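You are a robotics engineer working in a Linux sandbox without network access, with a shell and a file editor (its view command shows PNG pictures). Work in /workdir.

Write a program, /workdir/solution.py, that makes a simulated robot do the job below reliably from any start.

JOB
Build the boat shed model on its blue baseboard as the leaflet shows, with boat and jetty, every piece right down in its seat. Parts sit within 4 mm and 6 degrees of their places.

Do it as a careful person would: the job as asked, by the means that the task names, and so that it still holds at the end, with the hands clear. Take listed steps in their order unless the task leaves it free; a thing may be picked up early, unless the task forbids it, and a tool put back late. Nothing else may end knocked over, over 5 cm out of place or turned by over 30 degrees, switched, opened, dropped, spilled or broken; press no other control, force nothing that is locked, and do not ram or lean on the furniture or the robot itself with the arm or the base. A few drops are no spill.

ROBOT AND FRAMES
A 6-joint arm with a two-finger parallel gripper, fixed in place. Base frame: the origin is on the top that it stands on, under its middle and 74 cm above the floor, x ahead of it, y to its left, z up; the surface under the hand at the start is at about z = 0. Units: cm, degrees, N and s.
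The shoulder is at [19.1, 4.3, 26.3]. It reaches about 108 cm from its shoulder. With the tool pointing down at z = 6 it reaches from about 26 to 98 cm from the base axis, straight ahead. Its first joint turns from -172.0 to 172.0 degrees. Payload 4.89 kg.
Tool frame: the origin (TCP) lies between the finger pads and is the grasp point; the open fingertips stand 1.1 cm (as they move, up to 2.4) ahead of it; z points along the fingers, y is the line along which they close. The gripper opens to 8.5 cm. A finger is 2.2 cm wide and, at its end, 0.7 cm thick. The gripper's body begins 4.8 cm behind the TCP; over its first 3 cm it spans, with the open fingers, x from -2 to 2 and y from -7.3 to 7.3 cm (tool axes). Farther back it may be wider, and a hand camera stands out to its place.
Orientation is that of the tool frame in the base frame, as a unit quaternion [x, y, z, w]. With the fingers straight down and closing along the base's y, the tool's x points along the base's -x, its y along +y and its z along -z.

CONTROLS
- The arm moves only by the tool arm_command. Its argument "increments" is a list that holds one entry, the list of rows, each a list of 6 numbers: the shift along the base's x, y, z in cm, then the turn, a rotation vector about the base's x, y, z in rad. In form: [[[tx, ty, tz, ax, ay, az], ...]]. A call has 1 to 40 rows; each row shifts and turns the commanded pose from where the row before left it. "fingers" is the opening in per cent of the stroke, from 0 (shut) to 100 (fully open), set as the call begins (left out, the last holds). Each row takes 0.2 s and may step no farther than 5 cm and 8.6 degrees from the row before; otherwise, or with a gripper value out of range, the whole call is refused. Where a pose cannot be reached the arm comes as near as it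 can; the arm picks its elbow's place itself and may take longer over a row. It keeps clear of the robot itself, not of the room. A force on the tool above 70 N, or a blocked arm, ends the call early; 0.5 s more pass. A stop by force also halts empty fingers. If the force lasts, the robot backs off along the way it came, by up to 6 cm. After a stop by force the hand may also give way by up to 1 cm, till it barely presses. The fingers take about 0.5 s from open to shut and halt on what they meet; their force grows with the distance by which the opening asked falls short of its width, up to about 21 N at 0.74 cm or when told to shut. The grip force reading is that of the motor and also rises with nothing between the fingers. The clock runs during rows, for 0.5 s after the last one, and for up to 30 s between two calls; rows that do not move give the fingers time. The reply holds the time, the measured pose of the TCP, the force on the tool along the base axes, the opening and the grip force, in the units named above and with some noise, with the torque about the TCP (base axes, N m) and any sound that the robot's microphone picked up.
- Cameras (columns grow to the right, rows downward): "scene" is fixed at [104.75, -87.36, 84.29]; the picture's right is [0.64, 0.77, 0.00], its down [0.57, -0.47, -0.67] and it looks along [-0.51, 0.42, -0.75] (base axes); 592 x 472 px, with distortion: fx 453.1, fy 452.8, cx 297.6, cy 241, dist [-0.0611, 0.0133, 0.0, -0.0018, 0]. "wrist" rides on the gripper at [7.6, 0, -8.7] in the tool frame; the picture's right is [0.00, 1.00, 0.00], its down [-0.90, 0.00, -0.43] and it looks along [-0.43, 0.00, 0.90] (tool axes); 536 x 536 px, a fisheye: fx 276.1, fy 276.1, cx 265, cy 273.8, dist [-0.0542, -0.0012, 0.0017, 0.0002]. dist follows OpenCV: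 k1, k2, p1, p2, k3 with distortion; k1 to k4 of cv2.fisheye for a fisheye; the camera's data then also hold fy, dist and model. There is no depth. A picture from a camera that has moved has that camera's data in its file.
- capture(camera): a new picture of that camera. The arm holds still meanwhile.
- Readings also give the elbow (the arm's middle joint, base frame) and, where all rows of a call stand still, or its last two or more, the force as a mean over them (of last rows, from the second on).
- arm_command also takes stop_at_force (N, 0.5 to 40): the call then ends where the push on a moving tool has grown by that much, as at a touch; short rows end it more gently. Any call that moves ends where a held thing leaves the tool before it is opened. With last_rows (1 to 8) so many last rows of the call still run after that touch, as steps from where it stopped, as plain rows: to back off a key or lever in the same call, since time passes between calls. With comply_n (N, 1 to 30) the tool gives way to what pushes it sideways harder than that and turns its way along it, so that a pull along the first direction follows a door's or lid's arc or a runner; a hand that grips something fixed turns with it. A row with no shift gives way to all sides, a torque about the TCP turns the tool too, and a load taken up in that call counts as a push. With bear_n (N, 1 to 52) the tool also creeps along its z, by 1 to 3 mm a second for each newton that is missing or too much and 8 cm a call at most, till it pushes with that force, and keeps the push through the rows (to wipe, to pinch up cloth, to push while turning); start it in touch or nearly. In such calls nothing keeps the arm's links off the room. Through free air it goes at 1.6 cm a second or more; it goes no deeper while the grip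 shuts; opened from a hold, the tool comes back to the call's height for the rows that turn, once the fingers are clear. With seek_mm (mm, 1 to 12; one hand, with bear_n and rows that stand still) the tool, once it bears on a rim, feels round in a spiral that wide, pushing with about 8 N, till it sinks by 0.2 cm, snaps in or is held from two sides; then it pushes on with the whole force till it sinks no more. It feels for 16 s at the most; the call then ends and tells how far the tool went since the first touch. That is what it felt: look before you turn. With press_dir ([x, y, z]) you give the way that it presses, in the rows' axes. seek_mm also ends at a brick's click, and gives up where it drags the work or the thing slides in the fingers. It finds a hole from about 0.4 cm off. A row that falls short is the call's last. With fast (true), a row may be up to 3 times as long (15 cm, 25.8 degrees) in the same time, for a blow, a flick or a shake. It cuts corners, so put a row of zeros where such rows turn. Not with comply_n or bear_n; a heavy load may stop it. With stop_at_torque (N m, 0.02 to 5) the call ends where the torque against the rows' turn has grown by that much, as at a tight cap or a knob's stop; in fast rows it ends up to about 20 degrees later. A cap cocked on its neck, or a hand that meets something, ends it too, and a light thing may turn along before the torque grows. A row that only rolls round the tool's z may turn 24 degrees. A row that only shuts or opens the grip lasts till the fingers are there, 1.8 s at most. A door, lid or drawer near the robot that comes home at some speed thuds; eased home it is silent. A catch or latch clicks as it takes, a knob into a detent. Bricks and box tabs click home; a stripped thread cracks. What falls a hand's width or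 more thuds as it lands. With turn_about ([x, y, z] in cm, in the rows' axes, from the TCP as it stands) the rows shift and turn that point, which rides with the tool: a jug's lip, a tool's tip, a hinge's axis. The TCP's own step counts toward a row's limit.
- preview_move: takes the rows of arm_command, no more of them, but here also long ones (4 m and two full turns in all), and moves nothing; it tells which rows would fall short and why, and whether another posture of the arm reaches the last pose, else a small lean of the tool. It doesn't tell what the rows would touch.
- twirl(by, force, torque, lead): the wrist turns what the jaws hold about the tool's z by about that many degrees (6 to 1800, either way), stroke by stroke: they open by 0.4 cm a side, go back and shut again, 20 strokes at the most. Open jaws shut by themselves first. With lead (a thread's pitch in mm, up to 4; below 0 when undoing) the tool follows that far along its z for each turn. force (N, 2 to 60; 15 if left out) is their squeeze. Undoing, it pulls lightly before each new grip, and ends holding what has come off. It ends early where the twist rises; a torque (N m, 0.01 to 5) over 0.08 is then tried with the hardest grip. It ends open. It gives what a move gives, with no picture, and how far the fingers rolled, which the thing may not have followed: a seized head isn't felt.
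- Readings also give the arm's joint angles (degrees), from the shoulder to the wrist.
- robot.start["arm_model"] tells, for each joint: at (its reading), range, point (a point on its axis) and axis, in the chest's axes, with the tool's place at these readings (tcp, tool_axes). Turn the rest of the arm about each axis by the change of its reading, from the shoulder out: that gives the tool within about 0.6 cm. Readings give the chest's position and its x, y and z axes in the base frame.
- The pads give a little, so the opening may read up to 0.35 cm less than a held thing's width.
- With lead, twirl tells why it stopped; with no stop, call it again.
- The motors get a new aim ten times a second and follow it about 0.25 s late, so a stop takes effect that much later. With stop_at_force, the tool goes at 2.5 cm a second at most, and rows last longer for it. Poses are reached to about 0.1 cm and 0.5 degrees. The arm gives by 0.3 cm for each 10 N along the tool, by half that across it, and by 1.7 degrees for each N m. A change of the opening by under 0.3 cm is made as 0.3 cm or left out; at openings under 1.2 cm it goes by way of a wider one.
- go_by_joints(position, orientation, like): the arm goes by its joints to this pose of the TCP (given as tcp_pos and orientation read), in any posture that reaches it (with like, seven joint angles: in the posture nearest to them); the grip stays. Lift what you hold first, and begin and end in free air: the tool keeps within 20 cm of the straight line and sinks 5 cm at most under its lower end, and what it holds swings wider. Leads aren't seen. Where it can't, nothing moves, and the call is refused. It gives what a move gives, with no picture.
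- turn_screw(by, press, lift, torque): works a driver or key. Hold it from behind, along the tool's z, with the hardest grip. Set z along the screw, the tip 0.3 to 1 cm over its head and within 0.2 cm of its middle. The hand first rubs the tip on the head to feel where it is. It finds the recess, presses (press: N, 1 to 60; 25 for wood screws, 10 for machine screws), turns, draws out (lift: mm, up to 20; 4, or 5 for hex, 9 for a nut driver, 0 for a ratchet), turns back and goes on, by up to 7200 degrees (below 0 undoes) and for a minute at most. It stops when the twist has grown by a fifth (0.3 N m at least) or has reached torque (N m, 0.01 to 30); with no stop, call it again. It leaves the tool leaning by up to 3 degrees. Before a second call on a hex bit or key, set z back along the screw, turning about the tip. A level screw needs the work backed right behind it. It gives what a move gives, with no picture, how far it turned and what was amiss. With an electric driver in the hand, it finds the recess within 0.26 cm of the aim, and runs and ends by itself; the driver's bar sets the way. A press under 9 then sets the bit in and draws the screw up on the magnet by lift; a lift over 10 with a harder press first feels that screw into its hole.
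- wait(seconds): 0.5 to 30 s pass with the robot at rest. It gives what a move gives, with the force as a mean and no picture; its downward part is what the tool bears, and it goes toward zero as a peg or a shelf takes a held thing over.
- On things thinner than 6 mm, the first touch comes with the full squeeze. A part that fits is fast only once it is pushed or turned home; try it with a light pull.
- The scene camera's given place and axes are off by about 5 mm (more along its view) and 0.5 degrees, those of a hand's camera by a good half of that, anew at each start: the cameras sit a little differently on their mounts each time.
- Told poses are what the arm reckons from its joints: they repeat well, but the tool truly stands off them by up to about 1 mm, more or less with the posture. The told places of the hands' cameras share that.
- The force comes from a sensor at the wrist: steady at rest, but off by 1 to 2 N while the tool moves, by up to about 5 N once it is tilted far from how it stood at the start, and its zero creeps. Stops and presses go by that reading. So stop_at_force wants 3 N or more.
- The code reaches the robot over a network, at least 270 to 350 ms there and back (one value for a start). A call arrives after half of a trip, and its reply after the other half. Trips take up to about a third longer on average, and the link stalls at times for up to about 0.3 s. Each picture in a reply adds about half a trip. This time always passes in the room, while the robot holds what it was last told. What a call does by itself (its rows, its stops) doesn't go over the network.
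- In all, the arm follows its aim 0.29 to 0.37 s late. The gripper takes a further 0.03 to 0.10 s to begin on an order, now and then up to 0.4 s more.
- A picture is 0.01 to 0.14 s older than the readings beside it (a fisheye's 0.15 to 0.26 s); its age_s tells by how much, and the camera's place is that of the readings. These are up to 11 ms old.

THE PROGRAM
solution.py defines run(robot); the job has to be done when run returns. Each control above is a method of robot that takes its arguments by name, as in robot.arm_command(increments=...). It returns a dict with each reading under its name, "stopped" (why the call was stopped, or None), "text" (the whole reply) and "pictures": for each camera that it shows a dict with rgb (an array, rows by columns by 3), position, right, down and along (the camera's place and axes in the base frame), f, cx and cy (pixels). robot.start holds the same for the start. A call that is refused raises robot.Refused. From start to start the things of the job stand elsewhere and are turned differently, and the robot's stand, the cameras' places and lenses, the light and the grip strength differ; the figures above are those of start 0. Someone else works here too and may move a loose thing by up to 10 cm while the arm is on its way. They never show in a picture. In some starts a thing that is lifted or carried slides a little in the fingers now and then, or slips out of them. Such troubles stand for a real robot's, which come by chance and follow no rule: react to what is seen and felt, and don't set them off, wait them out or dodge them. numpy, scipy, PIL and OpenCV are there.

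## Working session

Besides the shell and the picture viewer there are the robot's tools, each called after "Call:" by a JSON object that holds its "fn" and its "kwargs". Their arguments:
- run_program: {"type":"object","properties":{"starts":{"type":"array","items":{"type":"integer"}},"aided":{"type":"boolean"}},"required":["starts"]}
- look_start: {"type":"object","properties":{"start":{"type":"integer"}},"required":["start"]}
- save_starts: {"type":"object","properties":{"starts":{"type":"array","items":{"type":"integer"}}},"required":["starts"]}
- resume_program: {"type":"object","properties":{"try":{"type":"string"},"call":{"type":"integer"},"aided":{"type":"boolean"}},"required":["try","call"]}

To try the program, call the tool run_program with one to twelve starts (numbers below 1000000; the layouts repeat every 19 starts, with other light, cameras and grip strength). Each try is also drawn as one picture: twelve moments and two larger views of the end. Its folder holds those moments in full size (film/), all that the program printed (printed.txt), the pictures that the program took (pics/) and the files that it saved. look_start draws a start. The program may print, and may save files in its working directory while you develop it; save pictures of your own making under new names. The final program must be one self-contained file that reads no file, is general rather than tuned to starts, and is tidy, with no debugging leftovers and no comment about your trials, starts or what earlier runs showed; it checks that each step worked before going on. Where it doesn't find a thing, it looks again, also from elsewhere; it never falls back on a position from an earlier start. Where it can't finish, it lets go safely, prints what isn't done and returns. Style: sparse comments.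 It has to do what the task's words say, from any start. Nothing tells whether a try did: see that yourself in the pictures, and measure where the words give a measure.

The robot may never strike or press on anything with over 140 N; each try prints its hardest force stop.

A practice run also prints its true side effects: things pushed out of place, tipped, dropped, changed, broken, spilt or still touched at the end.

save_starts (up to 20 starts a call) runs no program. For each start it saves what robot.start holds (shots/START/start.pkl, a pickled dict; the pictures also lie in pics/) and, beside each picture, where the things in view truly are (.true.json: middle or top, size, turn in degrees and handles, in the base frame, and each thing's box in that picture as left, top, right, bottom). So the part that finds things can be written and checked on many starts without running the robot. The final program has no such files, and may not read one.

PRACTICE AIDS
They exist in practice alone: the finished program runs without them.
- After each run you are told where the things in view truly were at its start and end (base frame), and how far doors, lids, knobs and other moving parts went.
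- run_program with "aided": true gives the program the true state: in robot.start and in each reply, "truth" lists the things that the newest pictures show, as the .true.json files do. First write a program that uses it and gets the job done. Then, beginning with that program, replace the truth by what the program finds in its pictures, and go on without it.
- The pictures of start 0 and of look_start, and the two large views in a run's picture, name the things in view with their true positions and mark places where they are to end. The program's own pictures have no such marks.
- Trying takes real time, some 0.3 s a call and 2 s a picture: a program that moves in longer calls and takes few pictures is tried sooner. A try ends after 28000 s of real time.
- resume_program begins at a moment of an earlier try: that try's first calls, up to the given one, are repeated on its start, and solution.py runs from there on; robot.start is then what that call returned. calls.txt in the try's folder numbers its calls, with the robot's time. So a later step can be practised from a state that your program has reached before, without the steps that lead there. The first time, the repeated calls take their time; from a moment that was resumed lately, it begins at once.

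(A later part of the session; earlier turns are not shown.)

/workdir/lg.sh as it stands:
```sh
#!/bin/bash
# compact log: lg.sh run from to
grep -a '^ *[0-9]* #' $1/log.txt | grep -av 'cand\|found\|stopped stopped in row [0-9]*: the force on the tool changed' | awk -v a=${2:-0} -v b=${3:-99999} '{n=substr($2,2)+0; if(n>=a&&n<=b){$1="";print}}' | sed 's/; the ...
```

Call:
{"fn": "run_program", "kwargs": {"starts": [116,120,125,126,128,129,130,131,132,133,134,135], "aided": true}}

```text
start 116: the program ran to its end; ended at 1149 s after 548 calls; force stops 0; side effects: none; picture: runs/035_start116/film.png
truly, at the start (base frame, cm): boat shed baseboard middle [32.6, -49.2, 1.9], turned 140.0 degrees; model post middle [52.6, -75.0, 6.2], turned 135.0 degrees; model post middle [49.2, -71.7, 6.2], turned 135.0 degrees; model post middle [45.9, -68.4, 6.2], turned 135.0 degrees; model post middle [56.0, -71.6, 6.2], turned 135.0 degrees; model post middle [52.6, -68.3, 6.2], turned 135.0 degrees; model post middle [49.3, -65.0, 6.2], turned 135.0 degrees; model window wall middle [65.8, -55.1, 4.7], turned 135.0 degrees; model window wall middle [62.2, -58.7, 4.7], turned 135.0 degrees; model door wall middle [58.7, -62.2, 4.7], turned 135.0 degrees; model rowing boat middle [59.2, -82.4, 1.2], turned -71.0 degrees; model jetty middle [71.4, -72.9, 1.9], turned -143.0 degrees; model wall beam middle [52.3, -35.7, 0.6], turned 132.0 degrees; model wall beam middle [43.6, -37.8, 0.6], turned 131.0 degrees; model roof truss middle [19.5, -35.0, 3.8], turned 135.0 degrees; model roof truss middle [15.6, -31.1, 3.8], turned 135.0 degrees
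truly, at the end (base frame, cm): boat shed baseboard middle [32.6, -49.2, 1.9], turned 140.0 degrees; model post middle [27.2, -40.1, 6.8], turned 140.0 degrees; model post middle [42.5, -53.0, 6.8], turned 50.0 degrees; model post middle [27.1, -55.8, 6.8], turned 140.0 degrees; model post middle [34.8, -46.6, 6.8], turned 140.0 degrees; model post middle [19.4, -49.3, 6.8], turned 140.0 degrees; model post middle [34.8, -62.2, 6.8], turned 140.0 degrees; model window wall middle [23.3, -52.5, 6.0], turned 140.0 degrees; model window wall middle [30.9, -59.0, 6.0], turned 140.0 degrees; model door wall middle [38.7, -57.6, 6.0], turned 50.0 degrees; model rowing boat middle [28.4, -49.0, 4.2], turned 140.0 degrees; model jetty middle [32.6, -39.6, 2.9], turned -40.0 degrees; model wall beam middle [34.8, -46.6, 11.1], turned 140.0 degrees; model wall beam middle [27.1, -55.8, 11.1], turned 140.0 degrees; model roof truss middle [38.6, -57.6, 15.0], turned 140.0 degrees; model roof truss middle [30.9, -51.2, 15.0], turned 140.0 degrees
The boat shed is built.

start 120: the program ran to its end; ended at 1198 s after 571 calls; force stops 0; side effects: none; picture: runs/035_start120/film.png
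truly, at the start (base frame, cm): boat shed baseboard middle [38.0, -50.8, 1.9], turned 131.0 degrees; model post middle [52.6, -75.0, 6.2], turned 135.0 degrees; model post middle [49.2, -71.7, 6.2], turned 135.0 degrees; model post middle [45.9, -68.4, 6.2], turned 135.0 degrees; model post middle [56.0, -71.6, 6.2], turned 135.0 degrees; model post middle [52.6, -68.3, 6.2], turned 135.0 degrees; model post middle [49.3, -65.0, 6.2], turned 135.0 degrees; model window wall middle [65.8, -55.1, 4.7], turned 135.0 degrees; model window wall middle [62.2, -58.7, 4.7], turned 135.0 degrees; model door wall middle [58.7, -62.2, 4.7], turned 135.0 degrees; model rowing boat middle [49.9, -84.6, 1.2], turned -29.0 degrees; model jetty middle [70.4, -71.6, 1.9], turned -131.0 degrees; model wall beam middle [48.8, -38.4, 0.6], turned 129.0 degrees; model wall beam middle [46.7, -24.6, 0.6], turned 136.0 degrees; model roof truss middle [19.5, -35.0, 3.8], turned 135.0 degrees; model roof truss middle [15.6, -31.1, 3.8], turned 135.0 degrees
truly, at the end (base frame, cm): boat shed baseboard middle [38.0, -50.8, 1.9], turned 131.0 degrees; model post middle [34.1, -40.9, 6.8], turned 131.0 degrees; model post middle [47.2, -56.1, 6.8], turned 41.0 degrees; model post middle [31.5, -56.3, 6.8], turned 131.0 degrees; model post middle [40.6, -48.5, 6.8], turned -139.0 degrees; model post middle [25.0, -48.7, 6.8], turned 131.0 degrees; model post middle [38.0, -63.9, 6.8], turned 130.0 degrees; model window wall middle [28.3, -52.5, 6.0], turned 130.0 degrees; model window wall middle [34.8, -60.1, 6.0], turned 131.0 degrees; model door wall middle [42.6, -60.0, 6.0], turned 41.0 degrees; model rowing boat middle [33.8, -49.8, 4.2], turned 131.0 degrees; model jetty middle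 [39.5, -41.3, 2.9], turned -49.0 degrees; model wall beam middle [31.5, -56.4, 11.1], turned 131.0 degrees; model wall beam middle [40.7, -48.5, 11.1], turned 131.0 degrees; model roof truss middle [42.6, -60.0, 15.0], turned 131.0 degrees; model roof truss middle [36.1, -52.4, 15.0], turned 130.0 degrees
#42 the jetty is not where it was
The boat shed is built.

start 125: the program ran to its end; ended at 1897 s after 862 calls; force stops 0; side effects: none; picture: runs/035_start125/film.png
truly, at the start (base frame, cm): boat shed baseboard middle [32.5, -48.9, 1.9], turned 139.0 degrees; model post middle [52.5, -75.0, 6.2], turned 135.0 degrees; model post middle [49.2, -71.7, 6.2], turned 135.0 degrees; model post middle [45.9, -68.4, 6.2], turned 135.0 degrees; model post middle [55.9, -71.6, 6.2], turned 135.0 degrees; model post middle [52.6, -68.3, 6.2], turned 135.0 degrees; model post middle [49.3, -65.0, 6.2], turned 135.0 degrees; model window wall middle [65.8, -55.2, 4.7], turned 135.0 degrees; model window wall middle [62.2, -58.7, 4.7], turned 135.0 degrees; model door wall middle [58.7, -62.2, 4.7], turned 135.0 degrees; model rowing boat middle [65.5, -84.5, 1.2], turned -62.0 degrees; model jetty middle [75.8, -74.6, 1.9], turned 72.0 degrees; model wall beam middle [50.6, -31.5, 0.6], turned 134.0 degrees; model wall beam middle [45.3, -40.6, 0.6], turned 134.0 degrees; model roof truss middle [19.4, -35.0, 3.8], turned 135.0 degrees; model roof truss middle [15.6, -31.1, 3.8], turned 135.0 degrees
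truly, at the end (base frame, cm): boat shed baseboard middle [32.5, -48.9, 1.9], turned 139.0 degrees; model post middle [27.2, -39.8, 6.8], turned 139.0 degrees; model post middle [42.3, -52.8, 6.8], turned 49.0 degrees; model post middle [26.9, -55.4, 6.8], turned 139.0 degrees; model post middle [34.8, -46.3, 6.8], turned 139.0 degrees; model post middle [19.4, -48.8, 6.8], turned 139.0 degrees; model post middle [34.5, -61.9, 6.8], turned 139.0 degrees; model window wall middle [23.1, -52.1, 6.0], turned 139.0 degrees; model window wall middle [30.7, -58.6, 6.0], turned 139.0 degrees; model door wall middle [38.4, -57.4, 6.0], turned 49.0 degrees; model rowing boat middle [28.3, -48.5, 4.2], turned 139.0 degrees; model jetty middle [32.6, -39.2, 2.9], turned -41.0 degrees; model wall beam middle [34.8, -46.3, 11.1], turned 139.0 degrees; model wall beam middle [26.9, -55.4, 11.1], turned 139.0 degrees; model roof truss middle [38.5, -57.4, 15.0], turned 139.0 degrees; model roof truss middle [30.9, -50.8, 15.0], turned 139.0 degrees
#49 the jetty slipped out of the fingers
#123 the jetty is not where it was
#139 the jetty is not where it was
#168 the jetty is not where it was
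#308 the window wall slipped out of the fingers
#349 the hand was held up on its way
#690 the purlin slipped out of the fingers
The boat shed is built.

start 126: the program ran to its end; ended at 2104 s after 820 calls; force stops 0; side effects: none; picture: runs/035_start126/film.png
truly, at the start (base frame, cm): boat shed baseboard middle [37.0, -51.2, 1.9], turned 124.0 degrees; model post middle [52.6, -75.0, 6.2], turned 135.0 degrees; model post middle [49.2, -71.7, 6.2], turned 135.0 degrees; model post middle [45.9, -68.4, 6.2], turned 135.0 degrees; model post middle [56.0, -71.6, 6.2], turned 135.0 degrees; model post middle [52.6, -68.3, 6.2], turned 135.0 degrees; model post middle [49.3, -65.0, 6.2], turned 135.0 degrees; model window wall middle [65.8, -55.1, 4.7], turned 135.0 degrees; model window wall middle [62.2, -58.7, 4.7], turned 135.0 degrees; model door wall middle [58.7, -62.2, 4.7], turned 135.0 degrees; model rowing boat middle [65.6, -76.8, 1.2], turned -142.0 degrees; model jetty middle [80.4, -75.3, 1.9], turned -104.0 degrees; model wall beam middle [52.5, -34.7, 0.6], turned 135.0 degrees; model wall beam middle [46.7, -34.7, 0.6], turned 138.0 degrees; model roof truss middle [19.5, -35.0, 3.8], turned 135.0 degrees; model roof truss middle [15.6, -31.1, 3.8], turned 135.0 degrees
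truly, at the end (base frame, cm): boat shed baseboard middle [37.0, -51.2, 1.9], turned 124.0 degrees; model post middle [34.4, -40.9, 6.8], turned 124.0 degrees; model post middle [45.5, -57.5, 6.8], turned 34.0 degrees; model post middle [29.9, -55.9, 6.8], turned 124.0 degrees; model post middle [39.9, -49.2, 6.8], turned -146.0 degrees; model post middle [24.4, -47.6, 6.8], turned -146.0 degrees; model post middle [35.5, -64.2, 6.8], turned 124.0 degrees; model window wall middle [27.1, -51.7, 6.0], turned 124.0 degrees; model window wall middle [32.7, -60.1, 6.0], turned 124.0 degrees; model door wall middle [40.5, -60.9, 6.0], turned 34.0 degrees; model rowing boat middle [33.0, -49.8, 4.2], turned 124.0 degrees; model jetty middle [39.7, -41.9, 2.9], turned -56.0 degrees; model wall beam middle [29.9, -55.9, 11.1], turned -56.0 degrees; model wall beam middle [20.9, -86.8, 0.6], turned 91.0 degrees; model roof truss middle [19.5, -35.0, 3.8], turned 135.0 degrees; model roof truss middle [15.6, -31.1, 3.8], turned 135.0 degrees
#381 the beam is not where it was
#422 the beam had to be pushed nearer
#463 the beam had to be pushed nearer
#517 the beam had to be pushed nearer
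#558 the beam had to be pushed nearer
#599 the beam had to be pushed nearer
#642 the purlin slipped out of the fingers
#694 the beam had to be pushed nearer
#732 the hand was held up on its way
#756 the beam is not where it was
#772 the beam lies where the hand cannot take it
#789 the beam lies where the hand cannot take it
#818 the beam lies where the hand cannot take it
Stopped: the beam lies where the hand cannot take it.
Not in place: beam (1), truss (3), purlin (3)

start 128: the program ran to its end; ended at 1211 s after 568 calls; force stops 0; side effects: none; picture: runs/035_start128/film.png
truly, at the start (base frame, cm): boat shed baseboard middle [38.6, -50.5, 1.9], turned 135.0 degrees; model post middle [52.5, -75.0, 6.2], turned 135.0 degrees; model post middle [49.2, -71.7, 6.2], turned 135.0 degrees; model post middle [45.9, -68.4, 6.2], turned 135.0 degrees; model post middle [55.9, -71.6, 6.2], turned 135.0 degrees; model post middle [52.6, -68.3, 6.2], turned 135.0 degrees; model post middle [49.3, -65.0, 6.2], turned 135.0 degrees; model window wall middle [65.8, -55.2, 4.7], turned 135.0 degrees; model window wall middle [62.2, -58.7, 4.7], turned 135.0 degrees; model door wall middle [58.7, -62.2, 4.7], turned 135.0 degrees; model rowing boat middle [63.9, -82.7, 1.2], turned 107.0 degrees; model jetty middle [73.7, -76.3, 1.9], turned -14.0 degrees; model wall beam middle [52.5, -37.1, 0.6], turned 131.0 degrees; model wall beam middle [45.8, -37.1, 0.6], turned 135.0 degrees; model roof truss middle [19.4, -35.0, 3.8], turned 135.0 degrees; model roof truss middle [15.6, -31.1, 3.8], turned 135.0 degrees
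truly, at the end (base frame, cm): boat shed baseboard middle [38.6, -50.5, 1.9], turned 135.0 degrees; model post middle [33.9, -41.0, 6.8], turned 135.0 degrees; model post middle [48.2, -55.1, 6.8], turned 45.0 degrees; model post middle [32.6, -56.6, 6.8], turned 135.0 degrees; model post middle [41.1, -48.0, 6.8], turned 135.0 degrees; model post middle [25.5, -49.5, 6.8], turned -45.0 degrees; model post middle [39.7, -63.6, 6.8], turned 135.0 degrees; model window wall middle [29.1, -53.1, 6.0], turned 136.0 degrees; model window wall middle [36.1, -60.1, 6.0], turned 136.0 degrees; model door wall middle [43.9, -59.3, 6.0], turned 45.0 degrees; model rowing boat middle [34.4, -49.9, 4.2], turned 135.0 degrees; model jetty middle [39.4, -40.9, 2.9], turned 135.0 degrees; model wall beam middle [41.0, -48.0, 11.1], turned 135.0 degrees; model wall beam middle [32.6, -56.6, 11.1], turned 135.0 degrees; model roof truss middle [43.9, -59.3, 15.0], turned 135.0 degrees; model roof truss middle [36.8, -52.3, 15.0], turned 135.0 degrees
The boat shed is built.

start 129: the program ran to its end; ended at 1211 s after 563 calls; force stops 0; side effects: none; picture: runs/035_start129/film.png
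truly, at the start (base frame, cm): boat shed baseboard middle [32.0, -49.7, 1.9], turned 134.0 degrees; model post middle [52.5, -75.0, 6.2], turned 135.0 degrees; model post middle [49.2, -71.7, 6.2], turned 135.0 degrees; model post middle [45.9, -68.4, 6.2], turned 135.0 degrees; model post middle [55.9, -71.6, 6.2], turned 135.0 degrees; model post middle [52.6, -68.3, 6.2], turned 135.0 degrees; model post middle [49.3, -65.0, 6.2], turned 135.0 degrees; model window wall middle [65.8, -55.2, 4.7], turned 135.0 degrees; model window wall middle [62.2, -58.7, 4.7], turned 135.0 degrees; model door wall middle [58.7, -62.2, 4.7], turned 135.0 degrees; model rowing boat middle [63.1, -80.3, 1.2], turned 88.0 degrees; model jetty middle [78.4, -70.4, 1.9], turned -11.0 degrees; model wall beam middle [65.1, -45.3, 0.6], turned 134.0 degrees; model wall beam middle [51.0, -40.8, 0.6], turned 130.0 degrees; model roof truss middle [19.4, -35.0, 3.8], turned 135.0 degrees; model roof truss middle [15.6, -31.1, 3.8], turned 135.0 degrees
truly, at the end (base frame, cm): boat shed baseboard middle [32.0, -49.7, 1.9], turned 134.0 degrees; model post middle [27.5, -40.1, 6.8], turned 134.0 degrees; model post middle [41.5, -54.4, 6.8], turned 44.0 degrees; model post middle [25.9, -55.7, 6.8], turned 134.0 degrees; model post middle [34.5, -47.3, 6.8], turned -136.0 degrees; model post middle [18.9, -48.6, 6.8], turned 134.0 degrees; model post middle [33.0, -62.8, 6.8], turned 134.0 degrees; model window wall middle [22.4, -52.1, 6.0], turned 134.0 degrees; model window wall middle [29.5, -59.2, 6.0], turned 134.0 degrees; model door wall middle [37.2, -58.6, 6.0], turned 45.0 degrees; model rowing boat middle [27.8, -49.1, 4.2], turned 134.0 degrees; model jetty middle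 [33.0, -40.1, 2.9], turned -46.0 degrees; model wall beam middle [34.5, -47.3, 11.1], turned 135.0 degrees; model wall beam middle [25.9, -55.7, 11.1], turned 134.0 degrees; model roof truss middle [37.3, -58.6, 15.0], turned 134.0 degrees; model roof truss middle [30.2, -51.5, 15.0], turned 135.0 degrees
#42 the jetty is not where it was
The boat shed is built.

start 130: the program ran to its end; ended at 1414 s after 636 calls; force stops 0; side effects: none; picture: runs/035_start130/film.png
truly, at the start (base frame, cm): boat shed baseboard middle [34.5, -50.2, 1.9], turned 143.0 degrees; model post middle [52.6, -75.0, 6.2], turned 135.0 degrees; model post middle [49.2, -71.7, 6.2], turned 135.0 degrees; model post middle [45.9, -68.4, 6.2], turned 135.0 degrees; model post middle [56.0, -71.6, 6.2], turned 135.0 degrees; model post middle [52.6, -68.3, 6.2], turned 135.0 degrees; model post middle [49.3, -65.0, 6.2], turned 135.0 degrees; model window wall middle [65.8, -55.1, 4.7], turned 135.0 degrees; model window wall middle [62.2, -58.7, 4.7], turned 135.0 degrees; model door wall middle [58.7, -62.2, 4.7], turned 135.0 degrees; model rowing boat middle [67.7, -82.8, 1.2], turned -147.0 degrees; model jetty middle [71.9, -68.4, 1.9], turned 46.0 degrees; model wall beam middle [50.8, -32.9, 0.6], turned 131.0 degrees; model wall beam middle [45.9, -37.4, 0.6], turned 144.0 degrees; model roof truss middle [19.5, -35.0, 3.8], turned 135.0 degrees; model roof truss middle [15.6, -31.1, 3.8], turned 135.0 degrees
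truly, at the end (base frame, cm): boat shed baseboard middle [34.5, -50.2, 1.9], turned 143.0 degrees; model post middle [28.6, -41.3, 6.8], turned 142.0 degrees; model post middle [44.5, -53.4, 6.8], turned 53.0 degrees; model post middle [36.6, -47.4, 6.8], turned 143.0 degrees; model post middle [21.3, -50.9, 6.8], turned 143.0 degrees; model post middle [37.3, -63.0, 6.8], turned 143.0 degrees; model window wall middle [25.3, -54.0, 6.0], turned 143.0 degrees; model window wall middle [33.3, -60.0, 6.0], turned 143.0 degrees; model door wall middle [40.9, -58.2, 6.0], turned 53.0 degrees; model rowing boat middle [30.2, -50.1, 4.2], turned 142.0 degrees; model jetty middle [34.0, -40.5, 2.9], turned 143.0 degrees; model wall beam middle [29.3, -57.0, 11.1], turned 143.0 degrees; model wall beam middle [36.6, -47.4, 11.1], turned 143.0 degrees; model roof truss middle [40.9, -58.2, 15.0], turned 143.0 degrees; model roof truss middle [32.9, -52.2, 15.0], turned 143.0 degrees; model roof truss middle [25.0, -46.1, 15.0], turned 143.0 degrees
#86 the beam is not where it was
#127 the boat had to be pushed nearer
The boat shed is built.

start 131: the program ran to its end; ended at 1916 s after 866 calls; force stops 0; side effects: none; picture: runs/035_start131/film.png
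truly, at the start (base frame, cm): boat shed baseboard middle [34.7, -49.0, 1.9], turned 138.0 degrees; model post middle [52.6, -75.0, 6.2], turned 135.0 degrees; model post middle [49.2, -71.7, 6.2], turned 135.0 degrees; model post middle [45.9, -68.4, 6.2], turned 135.0 degrees; model post middle [56.0, -71.6, 6.2], turned 135.0 degrees; model post middle [52.6, -68.3, 6.2], turned 135.0 degrees; model post middle [49.3, -65.0, 6.2], turned 135.0 degrees; model window wall middle [65.8, -55.1, 4.7], turned 135.0 degrees; model window wall middle [62.2, -58.7, 4.7], turned 135.0 degrees; model door wall middle [58.7, -62.2, 4.7], turned 135.0 degrees; model rowing boat middle [55.4, -89.1, 1.2], turned 92.0 degrees; model jetty middle [69.4, -77.8, 1.9], turned -167.0 degrees; model wall beam middle [57.1, -39.1, 0.6], turned -32.0 degrees; model wall beam middle [45.0, -38.2, 0.6], turned 127.0 degrees; model roof truss middle [19.5, -35.0, 3.8], turned 135.0 degrees; model roof truss middle [15.6, -31.1, 3.8], turned 135.0 degrees
truly, at the end (base frame, cm): boat shed baseboard middle [34.7, -49.0, 1.9], turned 138.0 degrees; model post middle [29.6, -39.7, 6.8], turned 138.0 degrees; model post middle [44.4, -53.2, 6.8], turned 48.0 degrees; model post middle [28.9, -55.3, 6.8], turned 138.0 degrees; model post middle [37.0, -46.5, 6.8], turned -132.0 degrees; model post middle [21.6, -48.6, 6.8], turned 138.0 degrees; model post middle [36.3, -62.1, 6.8], turned 138.0 degrees; model window wall middle [25.2, -52.0, 6.0], turned 138.0 degrees; model window wall middle [32.6, -58.7, 6.0], turned 138.0 degrees; model door wall middle [40.4, -57.7, 6.0], turned 48.0 degrees; model rowing boat middle [30.5, -48.6, 4.2], turned 138.0 degrees; model jetty middle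 [35.1, -39.4, 2.9], turned 137.0 degrees; model wall beam middle [37.0, -46.5, 11.1], turned -43.0 degrees; model wall beam middle [28.9, -55.3, 11.1], turned 138.0 degrees; model roof truss middle [40.4, -57.7, 15.0], turned 138.0 degrees; model roof truss middle [33.0, -50.9, 15.0], turned 138.0 degrees
#46 the jetty slipped out of the fingers
#99 the jetty had to be pushed nearer
#137 the jetty had to be pushed nearer
#224 there is no clear way for the hand
#240 there is no clear way for the hand
#256 there is no clear way for the hand
The boat shed is built.

start 132: the program ran to its end; ended at 1216 s after 543 calls; force stops 0; side effects: none; picture: runs/035_start132/film.png
truly, at the start (base frame, cm): boat shed baseboard middle [35.1, -50.7, 1.9], turned 127.0 degrees; model post middle [52.6, -75.0, 6.2], turned 135.0 degrees; model post middle [49.2, -71.7, 6.2], turned 135.0 degrees; model post middle [45.9, -68.4, 6.2], turned 135.0 degrees; model post middle [56.0, -71.6, 6.2], turned 135.0 degrees; model post middle [52.6, -68.3, 6.2], turned 135.0 degrees; model post middle [49.3, -65.0, 6.2], turned 135.0 degrees; model window wall middle [65.8, -55.1, 4.7], turned 135.0 degrees; model window wall middle [62.2, -58.7, 4.7], turned 135.0 degrees; model door wall middle [58.7, -62.2, 4.7], turned 135.0 degrees; model rowing boat middle [45.6, -88.0, 1.2], turned -174.0 degrees; model jetty middle [68.5, -74.5, 1.9], turned 177.0 degrees; model wall beam middle [54.7, -40.5, 0.6], turned 135.0 degrees; model wall beam middle [45.3, -38.1, 0.6], turned 127.0 degrees; model roof truss middle [19.5, -35.0, 3.8], turned 135.0 degrees; model roof truss middle [15.6, -31.1, 3.8], turned 135.0 degrees
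truly, at the end (base frame, cm): boat shed baseboard middle [35.1, -50.7, 1.9], turned 127.0 degrees; model post middle [31.8, -40.7, 6.8], turned 127.0 degrees; model post middle [43.9, -56.6, 6.8], turned 37.0 degrees; model post middle [28.3, -55.9, 6.8], turned 127.0 degrees; model post middle [37.9, -48.6, 6.8], turned -143.0 degrees; model post middle [22.2, -48.0, 6.8], turned 127.0 degrees; model post middle [34.4, -63.9, 6.8], turned 127.0 degrees; model window wall middle [25.3, -52.0, 6.0], turned 127.0 degrees; model window wall middle [31.4, -59.9, 6.0], turned 127.0 degrees; model door wall middle [39.2, -60.2, 6.0], turned 37.0 degrees; model rowing boat middle [31.0, -49.6, 4.2], turned 127.0 degrees; model jetty middle [37.2, -41.3, 2.9], turned -52.0 degrees; model wall beam middle [37.9, -48.7, 11.1], turned 127.0 degrees; model wall beam middle [28.3, -56.0, 11.1], turned 127.0 degrees; model roof truss middle [39.2, -60.3, 15.0], turned 127.0 degrees; model roof truss middle [33.1, -52.3, 15.0], turned 127.0 degrees
The boat shed is built.

start 133: the program ran to its end; ended at 1174 s after 557 calls; force stops 0; side effects: none; picture: runs/035_start133/film.png
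truly, at the start (base frame, cm): boat shed baseboard middle [35.9, -50.8, 1.9], turned 128.0 degrees; model post middle [52.6, -75.0, 6.2], turned 135.0 degrees; model post middle [49.2, -71.7, 6.2], turned 135.0 degrees; model post middle [45.9, -68.4, 6.2], turned 135.0 degrees; model post middle [56.0, -71.6, 6.2], turned 135.0 degrees; model post middle [52.6, -68.3, 6.2], turned 135.0 degrees; model post middle [49.3, -65.0, 6.2], turned 135.0 degrees; model window wall middle [65.8, -55.1, 4.7], turned 135.0 degrees; model window wall middle [62.2, -58.7, 4.7], turned 135.0 degrees; model door wall middle [58.7, -62.2, 4.7], turned 135.0 degrees; model rowing boat middle [57.1, -81.1, 1.2], turned 32.0 degrees; model jetty middle [68.8, -73.6, 1.9], turned -7.0 degrees; model wall beam middle [51.6, -33.8, 0.6], turned 132.0 degrees; model wall beam middle [47.8, -36.8, 0.6], turned 132.0 degrees; model roof truss middle [19.5, -35.0, 3.8], turned 135.0 degrees; model roof truss middle [15.6, -31.1, 3.8], turned 135.0 degrees
truly, at the end (base frame, cm): boat shed baseboard middle [35.9, -50.8, 1.9], turned 128.0 degrees; model post middle [32.6, -40.7, 6.8], turned 128.0 degrees; model post middle [44.8, -56.6, 6.8], turned 38.0 degrees; model post middle [29.2, -56.0, 6.8], turned 128.0 degrees; model post middle [38.7, -48.7, 6.8], turned -142.0 degrees; model post middle [23.1, -48.1, 6.8], turned 128.0 degrees; model post middle [35.3, -63.9, 6.8], turned 128.0 degrees; model window wall middle [26.1, -52.1, 6.0], turned 128.0 degrees; model window wall middle [32.2, -59.9, 6.0], turned 128.0 degrees; model door wall middle [40.0, -60.3, 6.0], turned 37.0 degrees; model rowing boat middle [31.8, -49.7, 4.2], turned 127.0 degrees; model jetty middle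 [37.9, -41.4, 2.9], turned 128.0 degrees; model wall beam middle [38.6, -48.7, 11.1], turned 128.0 degrees; model wall beam middle [29.2, -56.0, 11.1], turned 128.0 degrees; model roof truss middle [40.0, -60.3, 15.0], turned 128.0 degrees; model roof truss middle [33.9, -52.3, 15.0], turned 128.0 degrees
#494 the purlin is not where it was
The boat shed is built.

start 134: the program ran to its end; ended at 1171 s after 538 calls; force stops 0; side effects: none; picture: runs/035_start134/film.png
truly, at the start (base frame, cm): boat shed baseboard middle [35.3, -51.2, 1.9], turned 137.0 degrees; model post middle [52.6, -75.0, 6.2], turned 135.0 degrees; model post middle [49.2, -71.7, 6.2], turned 135.0 degrees; model post middle [45.9, -68.4, 6.2], turned 135.0 degrees; model post middle [56.0, -71.6, 6.2], turned 135.0 degrees; model post middle [52.6, -68.3, 6.2], turned 135.0 degrees; model post middle [49.3, -65.0, 6.2], turned 135.0 degrees; model window wall middle [65.8, -55.1, 4.7], turned 135.0 degrees; model window wall middle [62.2, -58.7, 4.7], turned 135.0 degrees; model door wall middle [58.7, -62.2, 4.7], turned 135.0 degrees; model rowing boat middle [55.3, -86.8, 1.2], turned -51.0 degrees; model jetty middle [69.7, -81.9, 1.9], turned -99.0 degrees; model wall beam middle [56.2, -40.5, 0.6], turned 138.0 degrees; model wall beam middle [43.3, -37.8, 0.6], turned 126.0 degrees; model roof truss middle [19.5, -35.0, 3.8], turned 135.0 degrees; model roof truss middle [15.6, -31.1, 3.8], turned 135.0 degrees
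truly, at the end (base frame, cm): boat shed baseboard middle [35.3, -51.2, 1.9], turned 137.0 degrees; model post middle [30.4, -41.8, 6.8], turned 137.0 degrees; model post middle [45.0, -55.5, 6.8], turned 47.0 degrees; model post middle [29.4, -57.4, 6.8], turned 137.0 degrees; model post middle [37.7, -48.6, 6.8], turned -133.0 degrees; model post middle [36.7, -64.2, 6.8], turned 137.0 degrees; model window wall middle [33.1, -60.8, 6.0], turned 137.0 degrees; model door wall middle [40.8, -59.9, 6.0], turned 46.0 degrees; model rowing boat middle [31.0, -50.6, 4.2], turned 136.0 degrees; model jetty middle [35.8, -41.5, 2.9], turned -43.0 degrees; model wall beam middle [37.7, -48.7, 11.1], turned 137.0 degrees; model wall beam middle [29.4, -57.4, 11.1], turned 136.0 degrees; model roof truss middle [40.8, -59.9, 15.0], turned 136.0 degrees; model roof truss middle [33.6, -53.0, 15.0], turned 136.0 degrees; model roof truss middle [26.3, -46.1, 15.0], turned 137.0 degrees; model roof beam middle [30.4, -56.4, 15.2], turned -43.0 degrees
The boat shed is built.

start 135: the program ran to its end; ended at 1273 s after 596 calls; force stops 0; side effects: none; picture: runs/035_start135/film.png
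truly, at the start (base frame, cm): boat shed baseboard middle [32.6, -49.2, 1.9], turned 140.0 degrees; model post middle [52.6, -75.0, 6.2], turned 135.0 degrees; model post middle [49.2, -71.7, 6.2], turned 135.0 degrees; model post middle [45.9, -68.4, 6.2], turned 135.0 degrees; model post middle [56.0, -71.6, 6.2], turned 135.0 degrees; model post middle [52.6, -68.3, 6.2], turned 135.0 degrees; model post middle [49.3, -65.0, 6.2], turned 135.0 degrees; model window wall middle [65.8, -55.1, 4.7], turned 135.0 degrees; model window wall middle [62.2, -58.7, 4.7], turned 135.0 degrees; model door wall middle [58.7, -62.2, 4.7], turned 135.0 degrees; model rowing boat middle [59.2, -82.4, 1.2], turned -71.0 degrees; model jetty middle [71.4, -72.9, 1.9], turned -143.0 degrees; model wall beam middle [52.3, -35.7, 0.6], turned 132.0 degrees; model wall beam middle [43.6, -37.8, 0.6], turned 131.0 degrees; model roof truss middle [19.5, -35.0, 3.8], turned 135.0 degrees; model roof truss middle [15.6, -31.1, 3.8], turned 135.0 degrees
truly, at the end (base frame, cm): boat shed baseboard middle [32.6, -49.2, 1.9], turned 140.0 degrees; model post middle [27.2, -40.1, 6.8], turned 140.0 degrees; model post middle [42.5, -53.0, 6.8], turned 50.0 degrees; model post middle [27.1, -55.7, 6.8], turned 140.0 degrees; model post middle [34.8, -46.6, 6.8], turned -130.0 degrees; model post middle [19.5, -49.3, 6.8], turned -40.0 degrees; model post middle [34.8, -62.2, 6.8], turned 50.0 degrees; model window wall middle [23.3, -52.5, 6.0], turned 140.0 degrees; model window wall middle [30.9, -59.0, 6.0], turned 139.0 degrees; model door wall middle [38.6, -57.6, 6.0], turned 50.0 degrees; model rowing boat middle [28.4, -49.0, 4.2], turned 139.0 degrees; model jetty middle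 [32.6, -39.6, 2.9], turned -40.0 degrees; model wall beam middle [34.8, -46.6, 11.1], turned 140.0 degrees; model wall beam middle [27.1, -55.8, 11.1], turned 140.0 degrees; model roof truss middle [38.6, -57.6, 15.0], turned 140.0 degrees; model roof truss middle [30.9, -51.2, 15.0], turned 140.0 degrees
The boat shed is built.
```

```bash
cd /workdir; wc -l src/*.py; ./lg.sh runs/035_start126 370 470 170 | grep -v "places\|truth" | head -120
```

```text
  205 src/a_geom.py
   87 src/b_parts.py
  367 src/c_view.py
  271 src/d_arm.py
  197 src/e_kit.py
  801 src/f_job.py
 1928 total
 #370 left [-0.02 0.01 0.03 -0.02 0. 0. ] [0.3 0.2 0.7]
 #370 left [-0.02 0.01 0.03 -0.02 0. 0. ] [0.3 0.2 0.7]
 #371 hold [ 0.08 -0.01 0.03 -0. 0.07 0.01] 0.91 161 [0.89 0.99 0.96]
 #371 hold [ 0.08 -0.01 0.03 -0. 0.12 0.01] 0.91 162 [0.89 0.99 0.96]
 #371 board [-0.01 -0.02 0.01 | yaw -0.0 tilt 0.0 -0.0] 1.00 125 [1. 1. 1.]
 #371 left [0.04 0.03 0.01 0.04 0.05 0.02] [0.3 0.2 0.7]
 #374 board [-0.01 0.00 -0.00 | yaw -0.1 tilt 0.0 0.0] 0.88 137 [0.93 0.86 0.86]
 #374 sits beam [-0.05 0.02 0.01 | yaw 0.0 tilt -0.1 0.0] 0.85 230 0.06
 #375 plan beam ((0, 0, 0.25), 0, 0, 0.0, 0.0) 4.00 True
 #378 refit beam [0.02 0.09 -0.09 | yaw 0.2 tilt -0.1 0.0] 1.00 238 [1. 1. 1. 1. 1. 1.]
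 #381 refit beam [0.00 0.00 -0.00 | yaw 0.0 tilt 0.0 -0.0] 0.00 238 [0. 0. 0. 0. 0. 0.]
 #381 TROUBLE the beam is not where it was
 #398 refit beam [0.04 -0.04 -0.03 | yaw -0.0 tilt 0.0 0.0] 0.96 342 [0.99 0.93 1. 0.96 1. 0.88]
 #399 plan purlin ((np.float64(-10.3), 0, np.float64(0.7648800879147695)), 0, -25, 0.0, 0.0) 3.40 False
 #402 refit purlin [0.03 -0.04 0.02 | yaw -0.0 tilt -0.0 0.0] 1.00 211 [1. 0.99 1. 0.99 1. 0.99]
 #402 notches up 1.01
 #405 refit purlin [-0.07 -0.05 -0.02 | yaw 0.1 tilt 0.0 0.0] 1.00 210 [1. 1. 1. 1. 1. 1.]
 #405 notches up 0.71
 #408 gripped 1.21 [-0.9 0.8 1.1] [-0.03 -0.03 0.04 | yaw 0.0 tilt 0.2 -0.1]
 #409 rake [28.28 -95.94 0.51 | yaw -140.3 tilt -0.2 -0.1] [24.92 -86.52 0.51 | yaw -140.3 tilt -0.2 -0.1] 10
 #418 hold [ 0.02 0.02 -0.26 0. 0.07 0.18] 0.67 153 [1. 0.96 0.37]
 #418 hold [-0.01 0.02 -0.31 0. 6.28 -0.07] 0.99 133 [1. 1. 1.]
 #418 SLID
 #418 measured [-0.06 0. 0.15 0.12 0.95 -0.03] 1.00 131
 #420 staged [-0.04 0.04 0.26 | yaw 0.1 tilt -0.1 -0.2] [26.74 -16.54 0.00 | yaw 133.5 tilt 0.0 0.0] stopped in row 13: the force on the tool changed by as much as was as
 #422 TROUBLE the beam had to be pushed nearer
 #439 refit beam [0.05 -0.07 -0.03 | yaw -0.1 tilt 0.1 0.0] 0.96 342 [0.99 0.93 1. 0.96 1. 0.89]
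 #440 plan purlin ((np.float64(-10.3), 0, np.float64(0.7648800879147695)), 0, -25, 0.0, 0.0) 3.40 False
 #443 refit purlin [-0.05 0.04 0.05 | yaw 0.1 tilt -0.1 0.0] 1.00 211 [1. 0.99 1. 0.99 1. 0.99]
 #443 notches up 0.72
 #446 refit purlin [0.01 0.00 0.02 | yaw -0.0 tilt -0.0 0.0] 1.00 210 [1. 1. 1. 1. 1. 1.]
 #446 notches up 0.80
 #449 gripped 1.21 [-1. 0.9 1.1] [0.01 -0.02 -0.01 | yaw -0.1 tilt 0.1 0.1]
 #450 rake [28.29 -95.91 0.47 | yaw -140.3 tilt -0.1 -0.0] [24.92 -86.49 0.47 | yaw -140.3 tilt -0.1 -0.0] 10
 #459 hold [0. 0.04 0.07 0. 0.04 0.19] 0.61 153 [1. 0.95 0.39]
 #459 hold [ 0. 0.03 -0.08 -0. 6.12 0.01] 0.99 134 [1. 1. 1.]
 #459 SLID
 #459 measured [-0.04 0. 0.08 -0.17 0.58 0.02] 0.99 133
 #461 staged [0.00 0.04 0.14 | yaw 0.2 tilt -0.0 0.1] [26.73 -16.57 0.00 | yaw 133.5 tilt 0.0 0.0] stopped in row 16: the force on the tool changed by as much as was aske
 #463 TROUBLE the beam had to be pushed nearer
```

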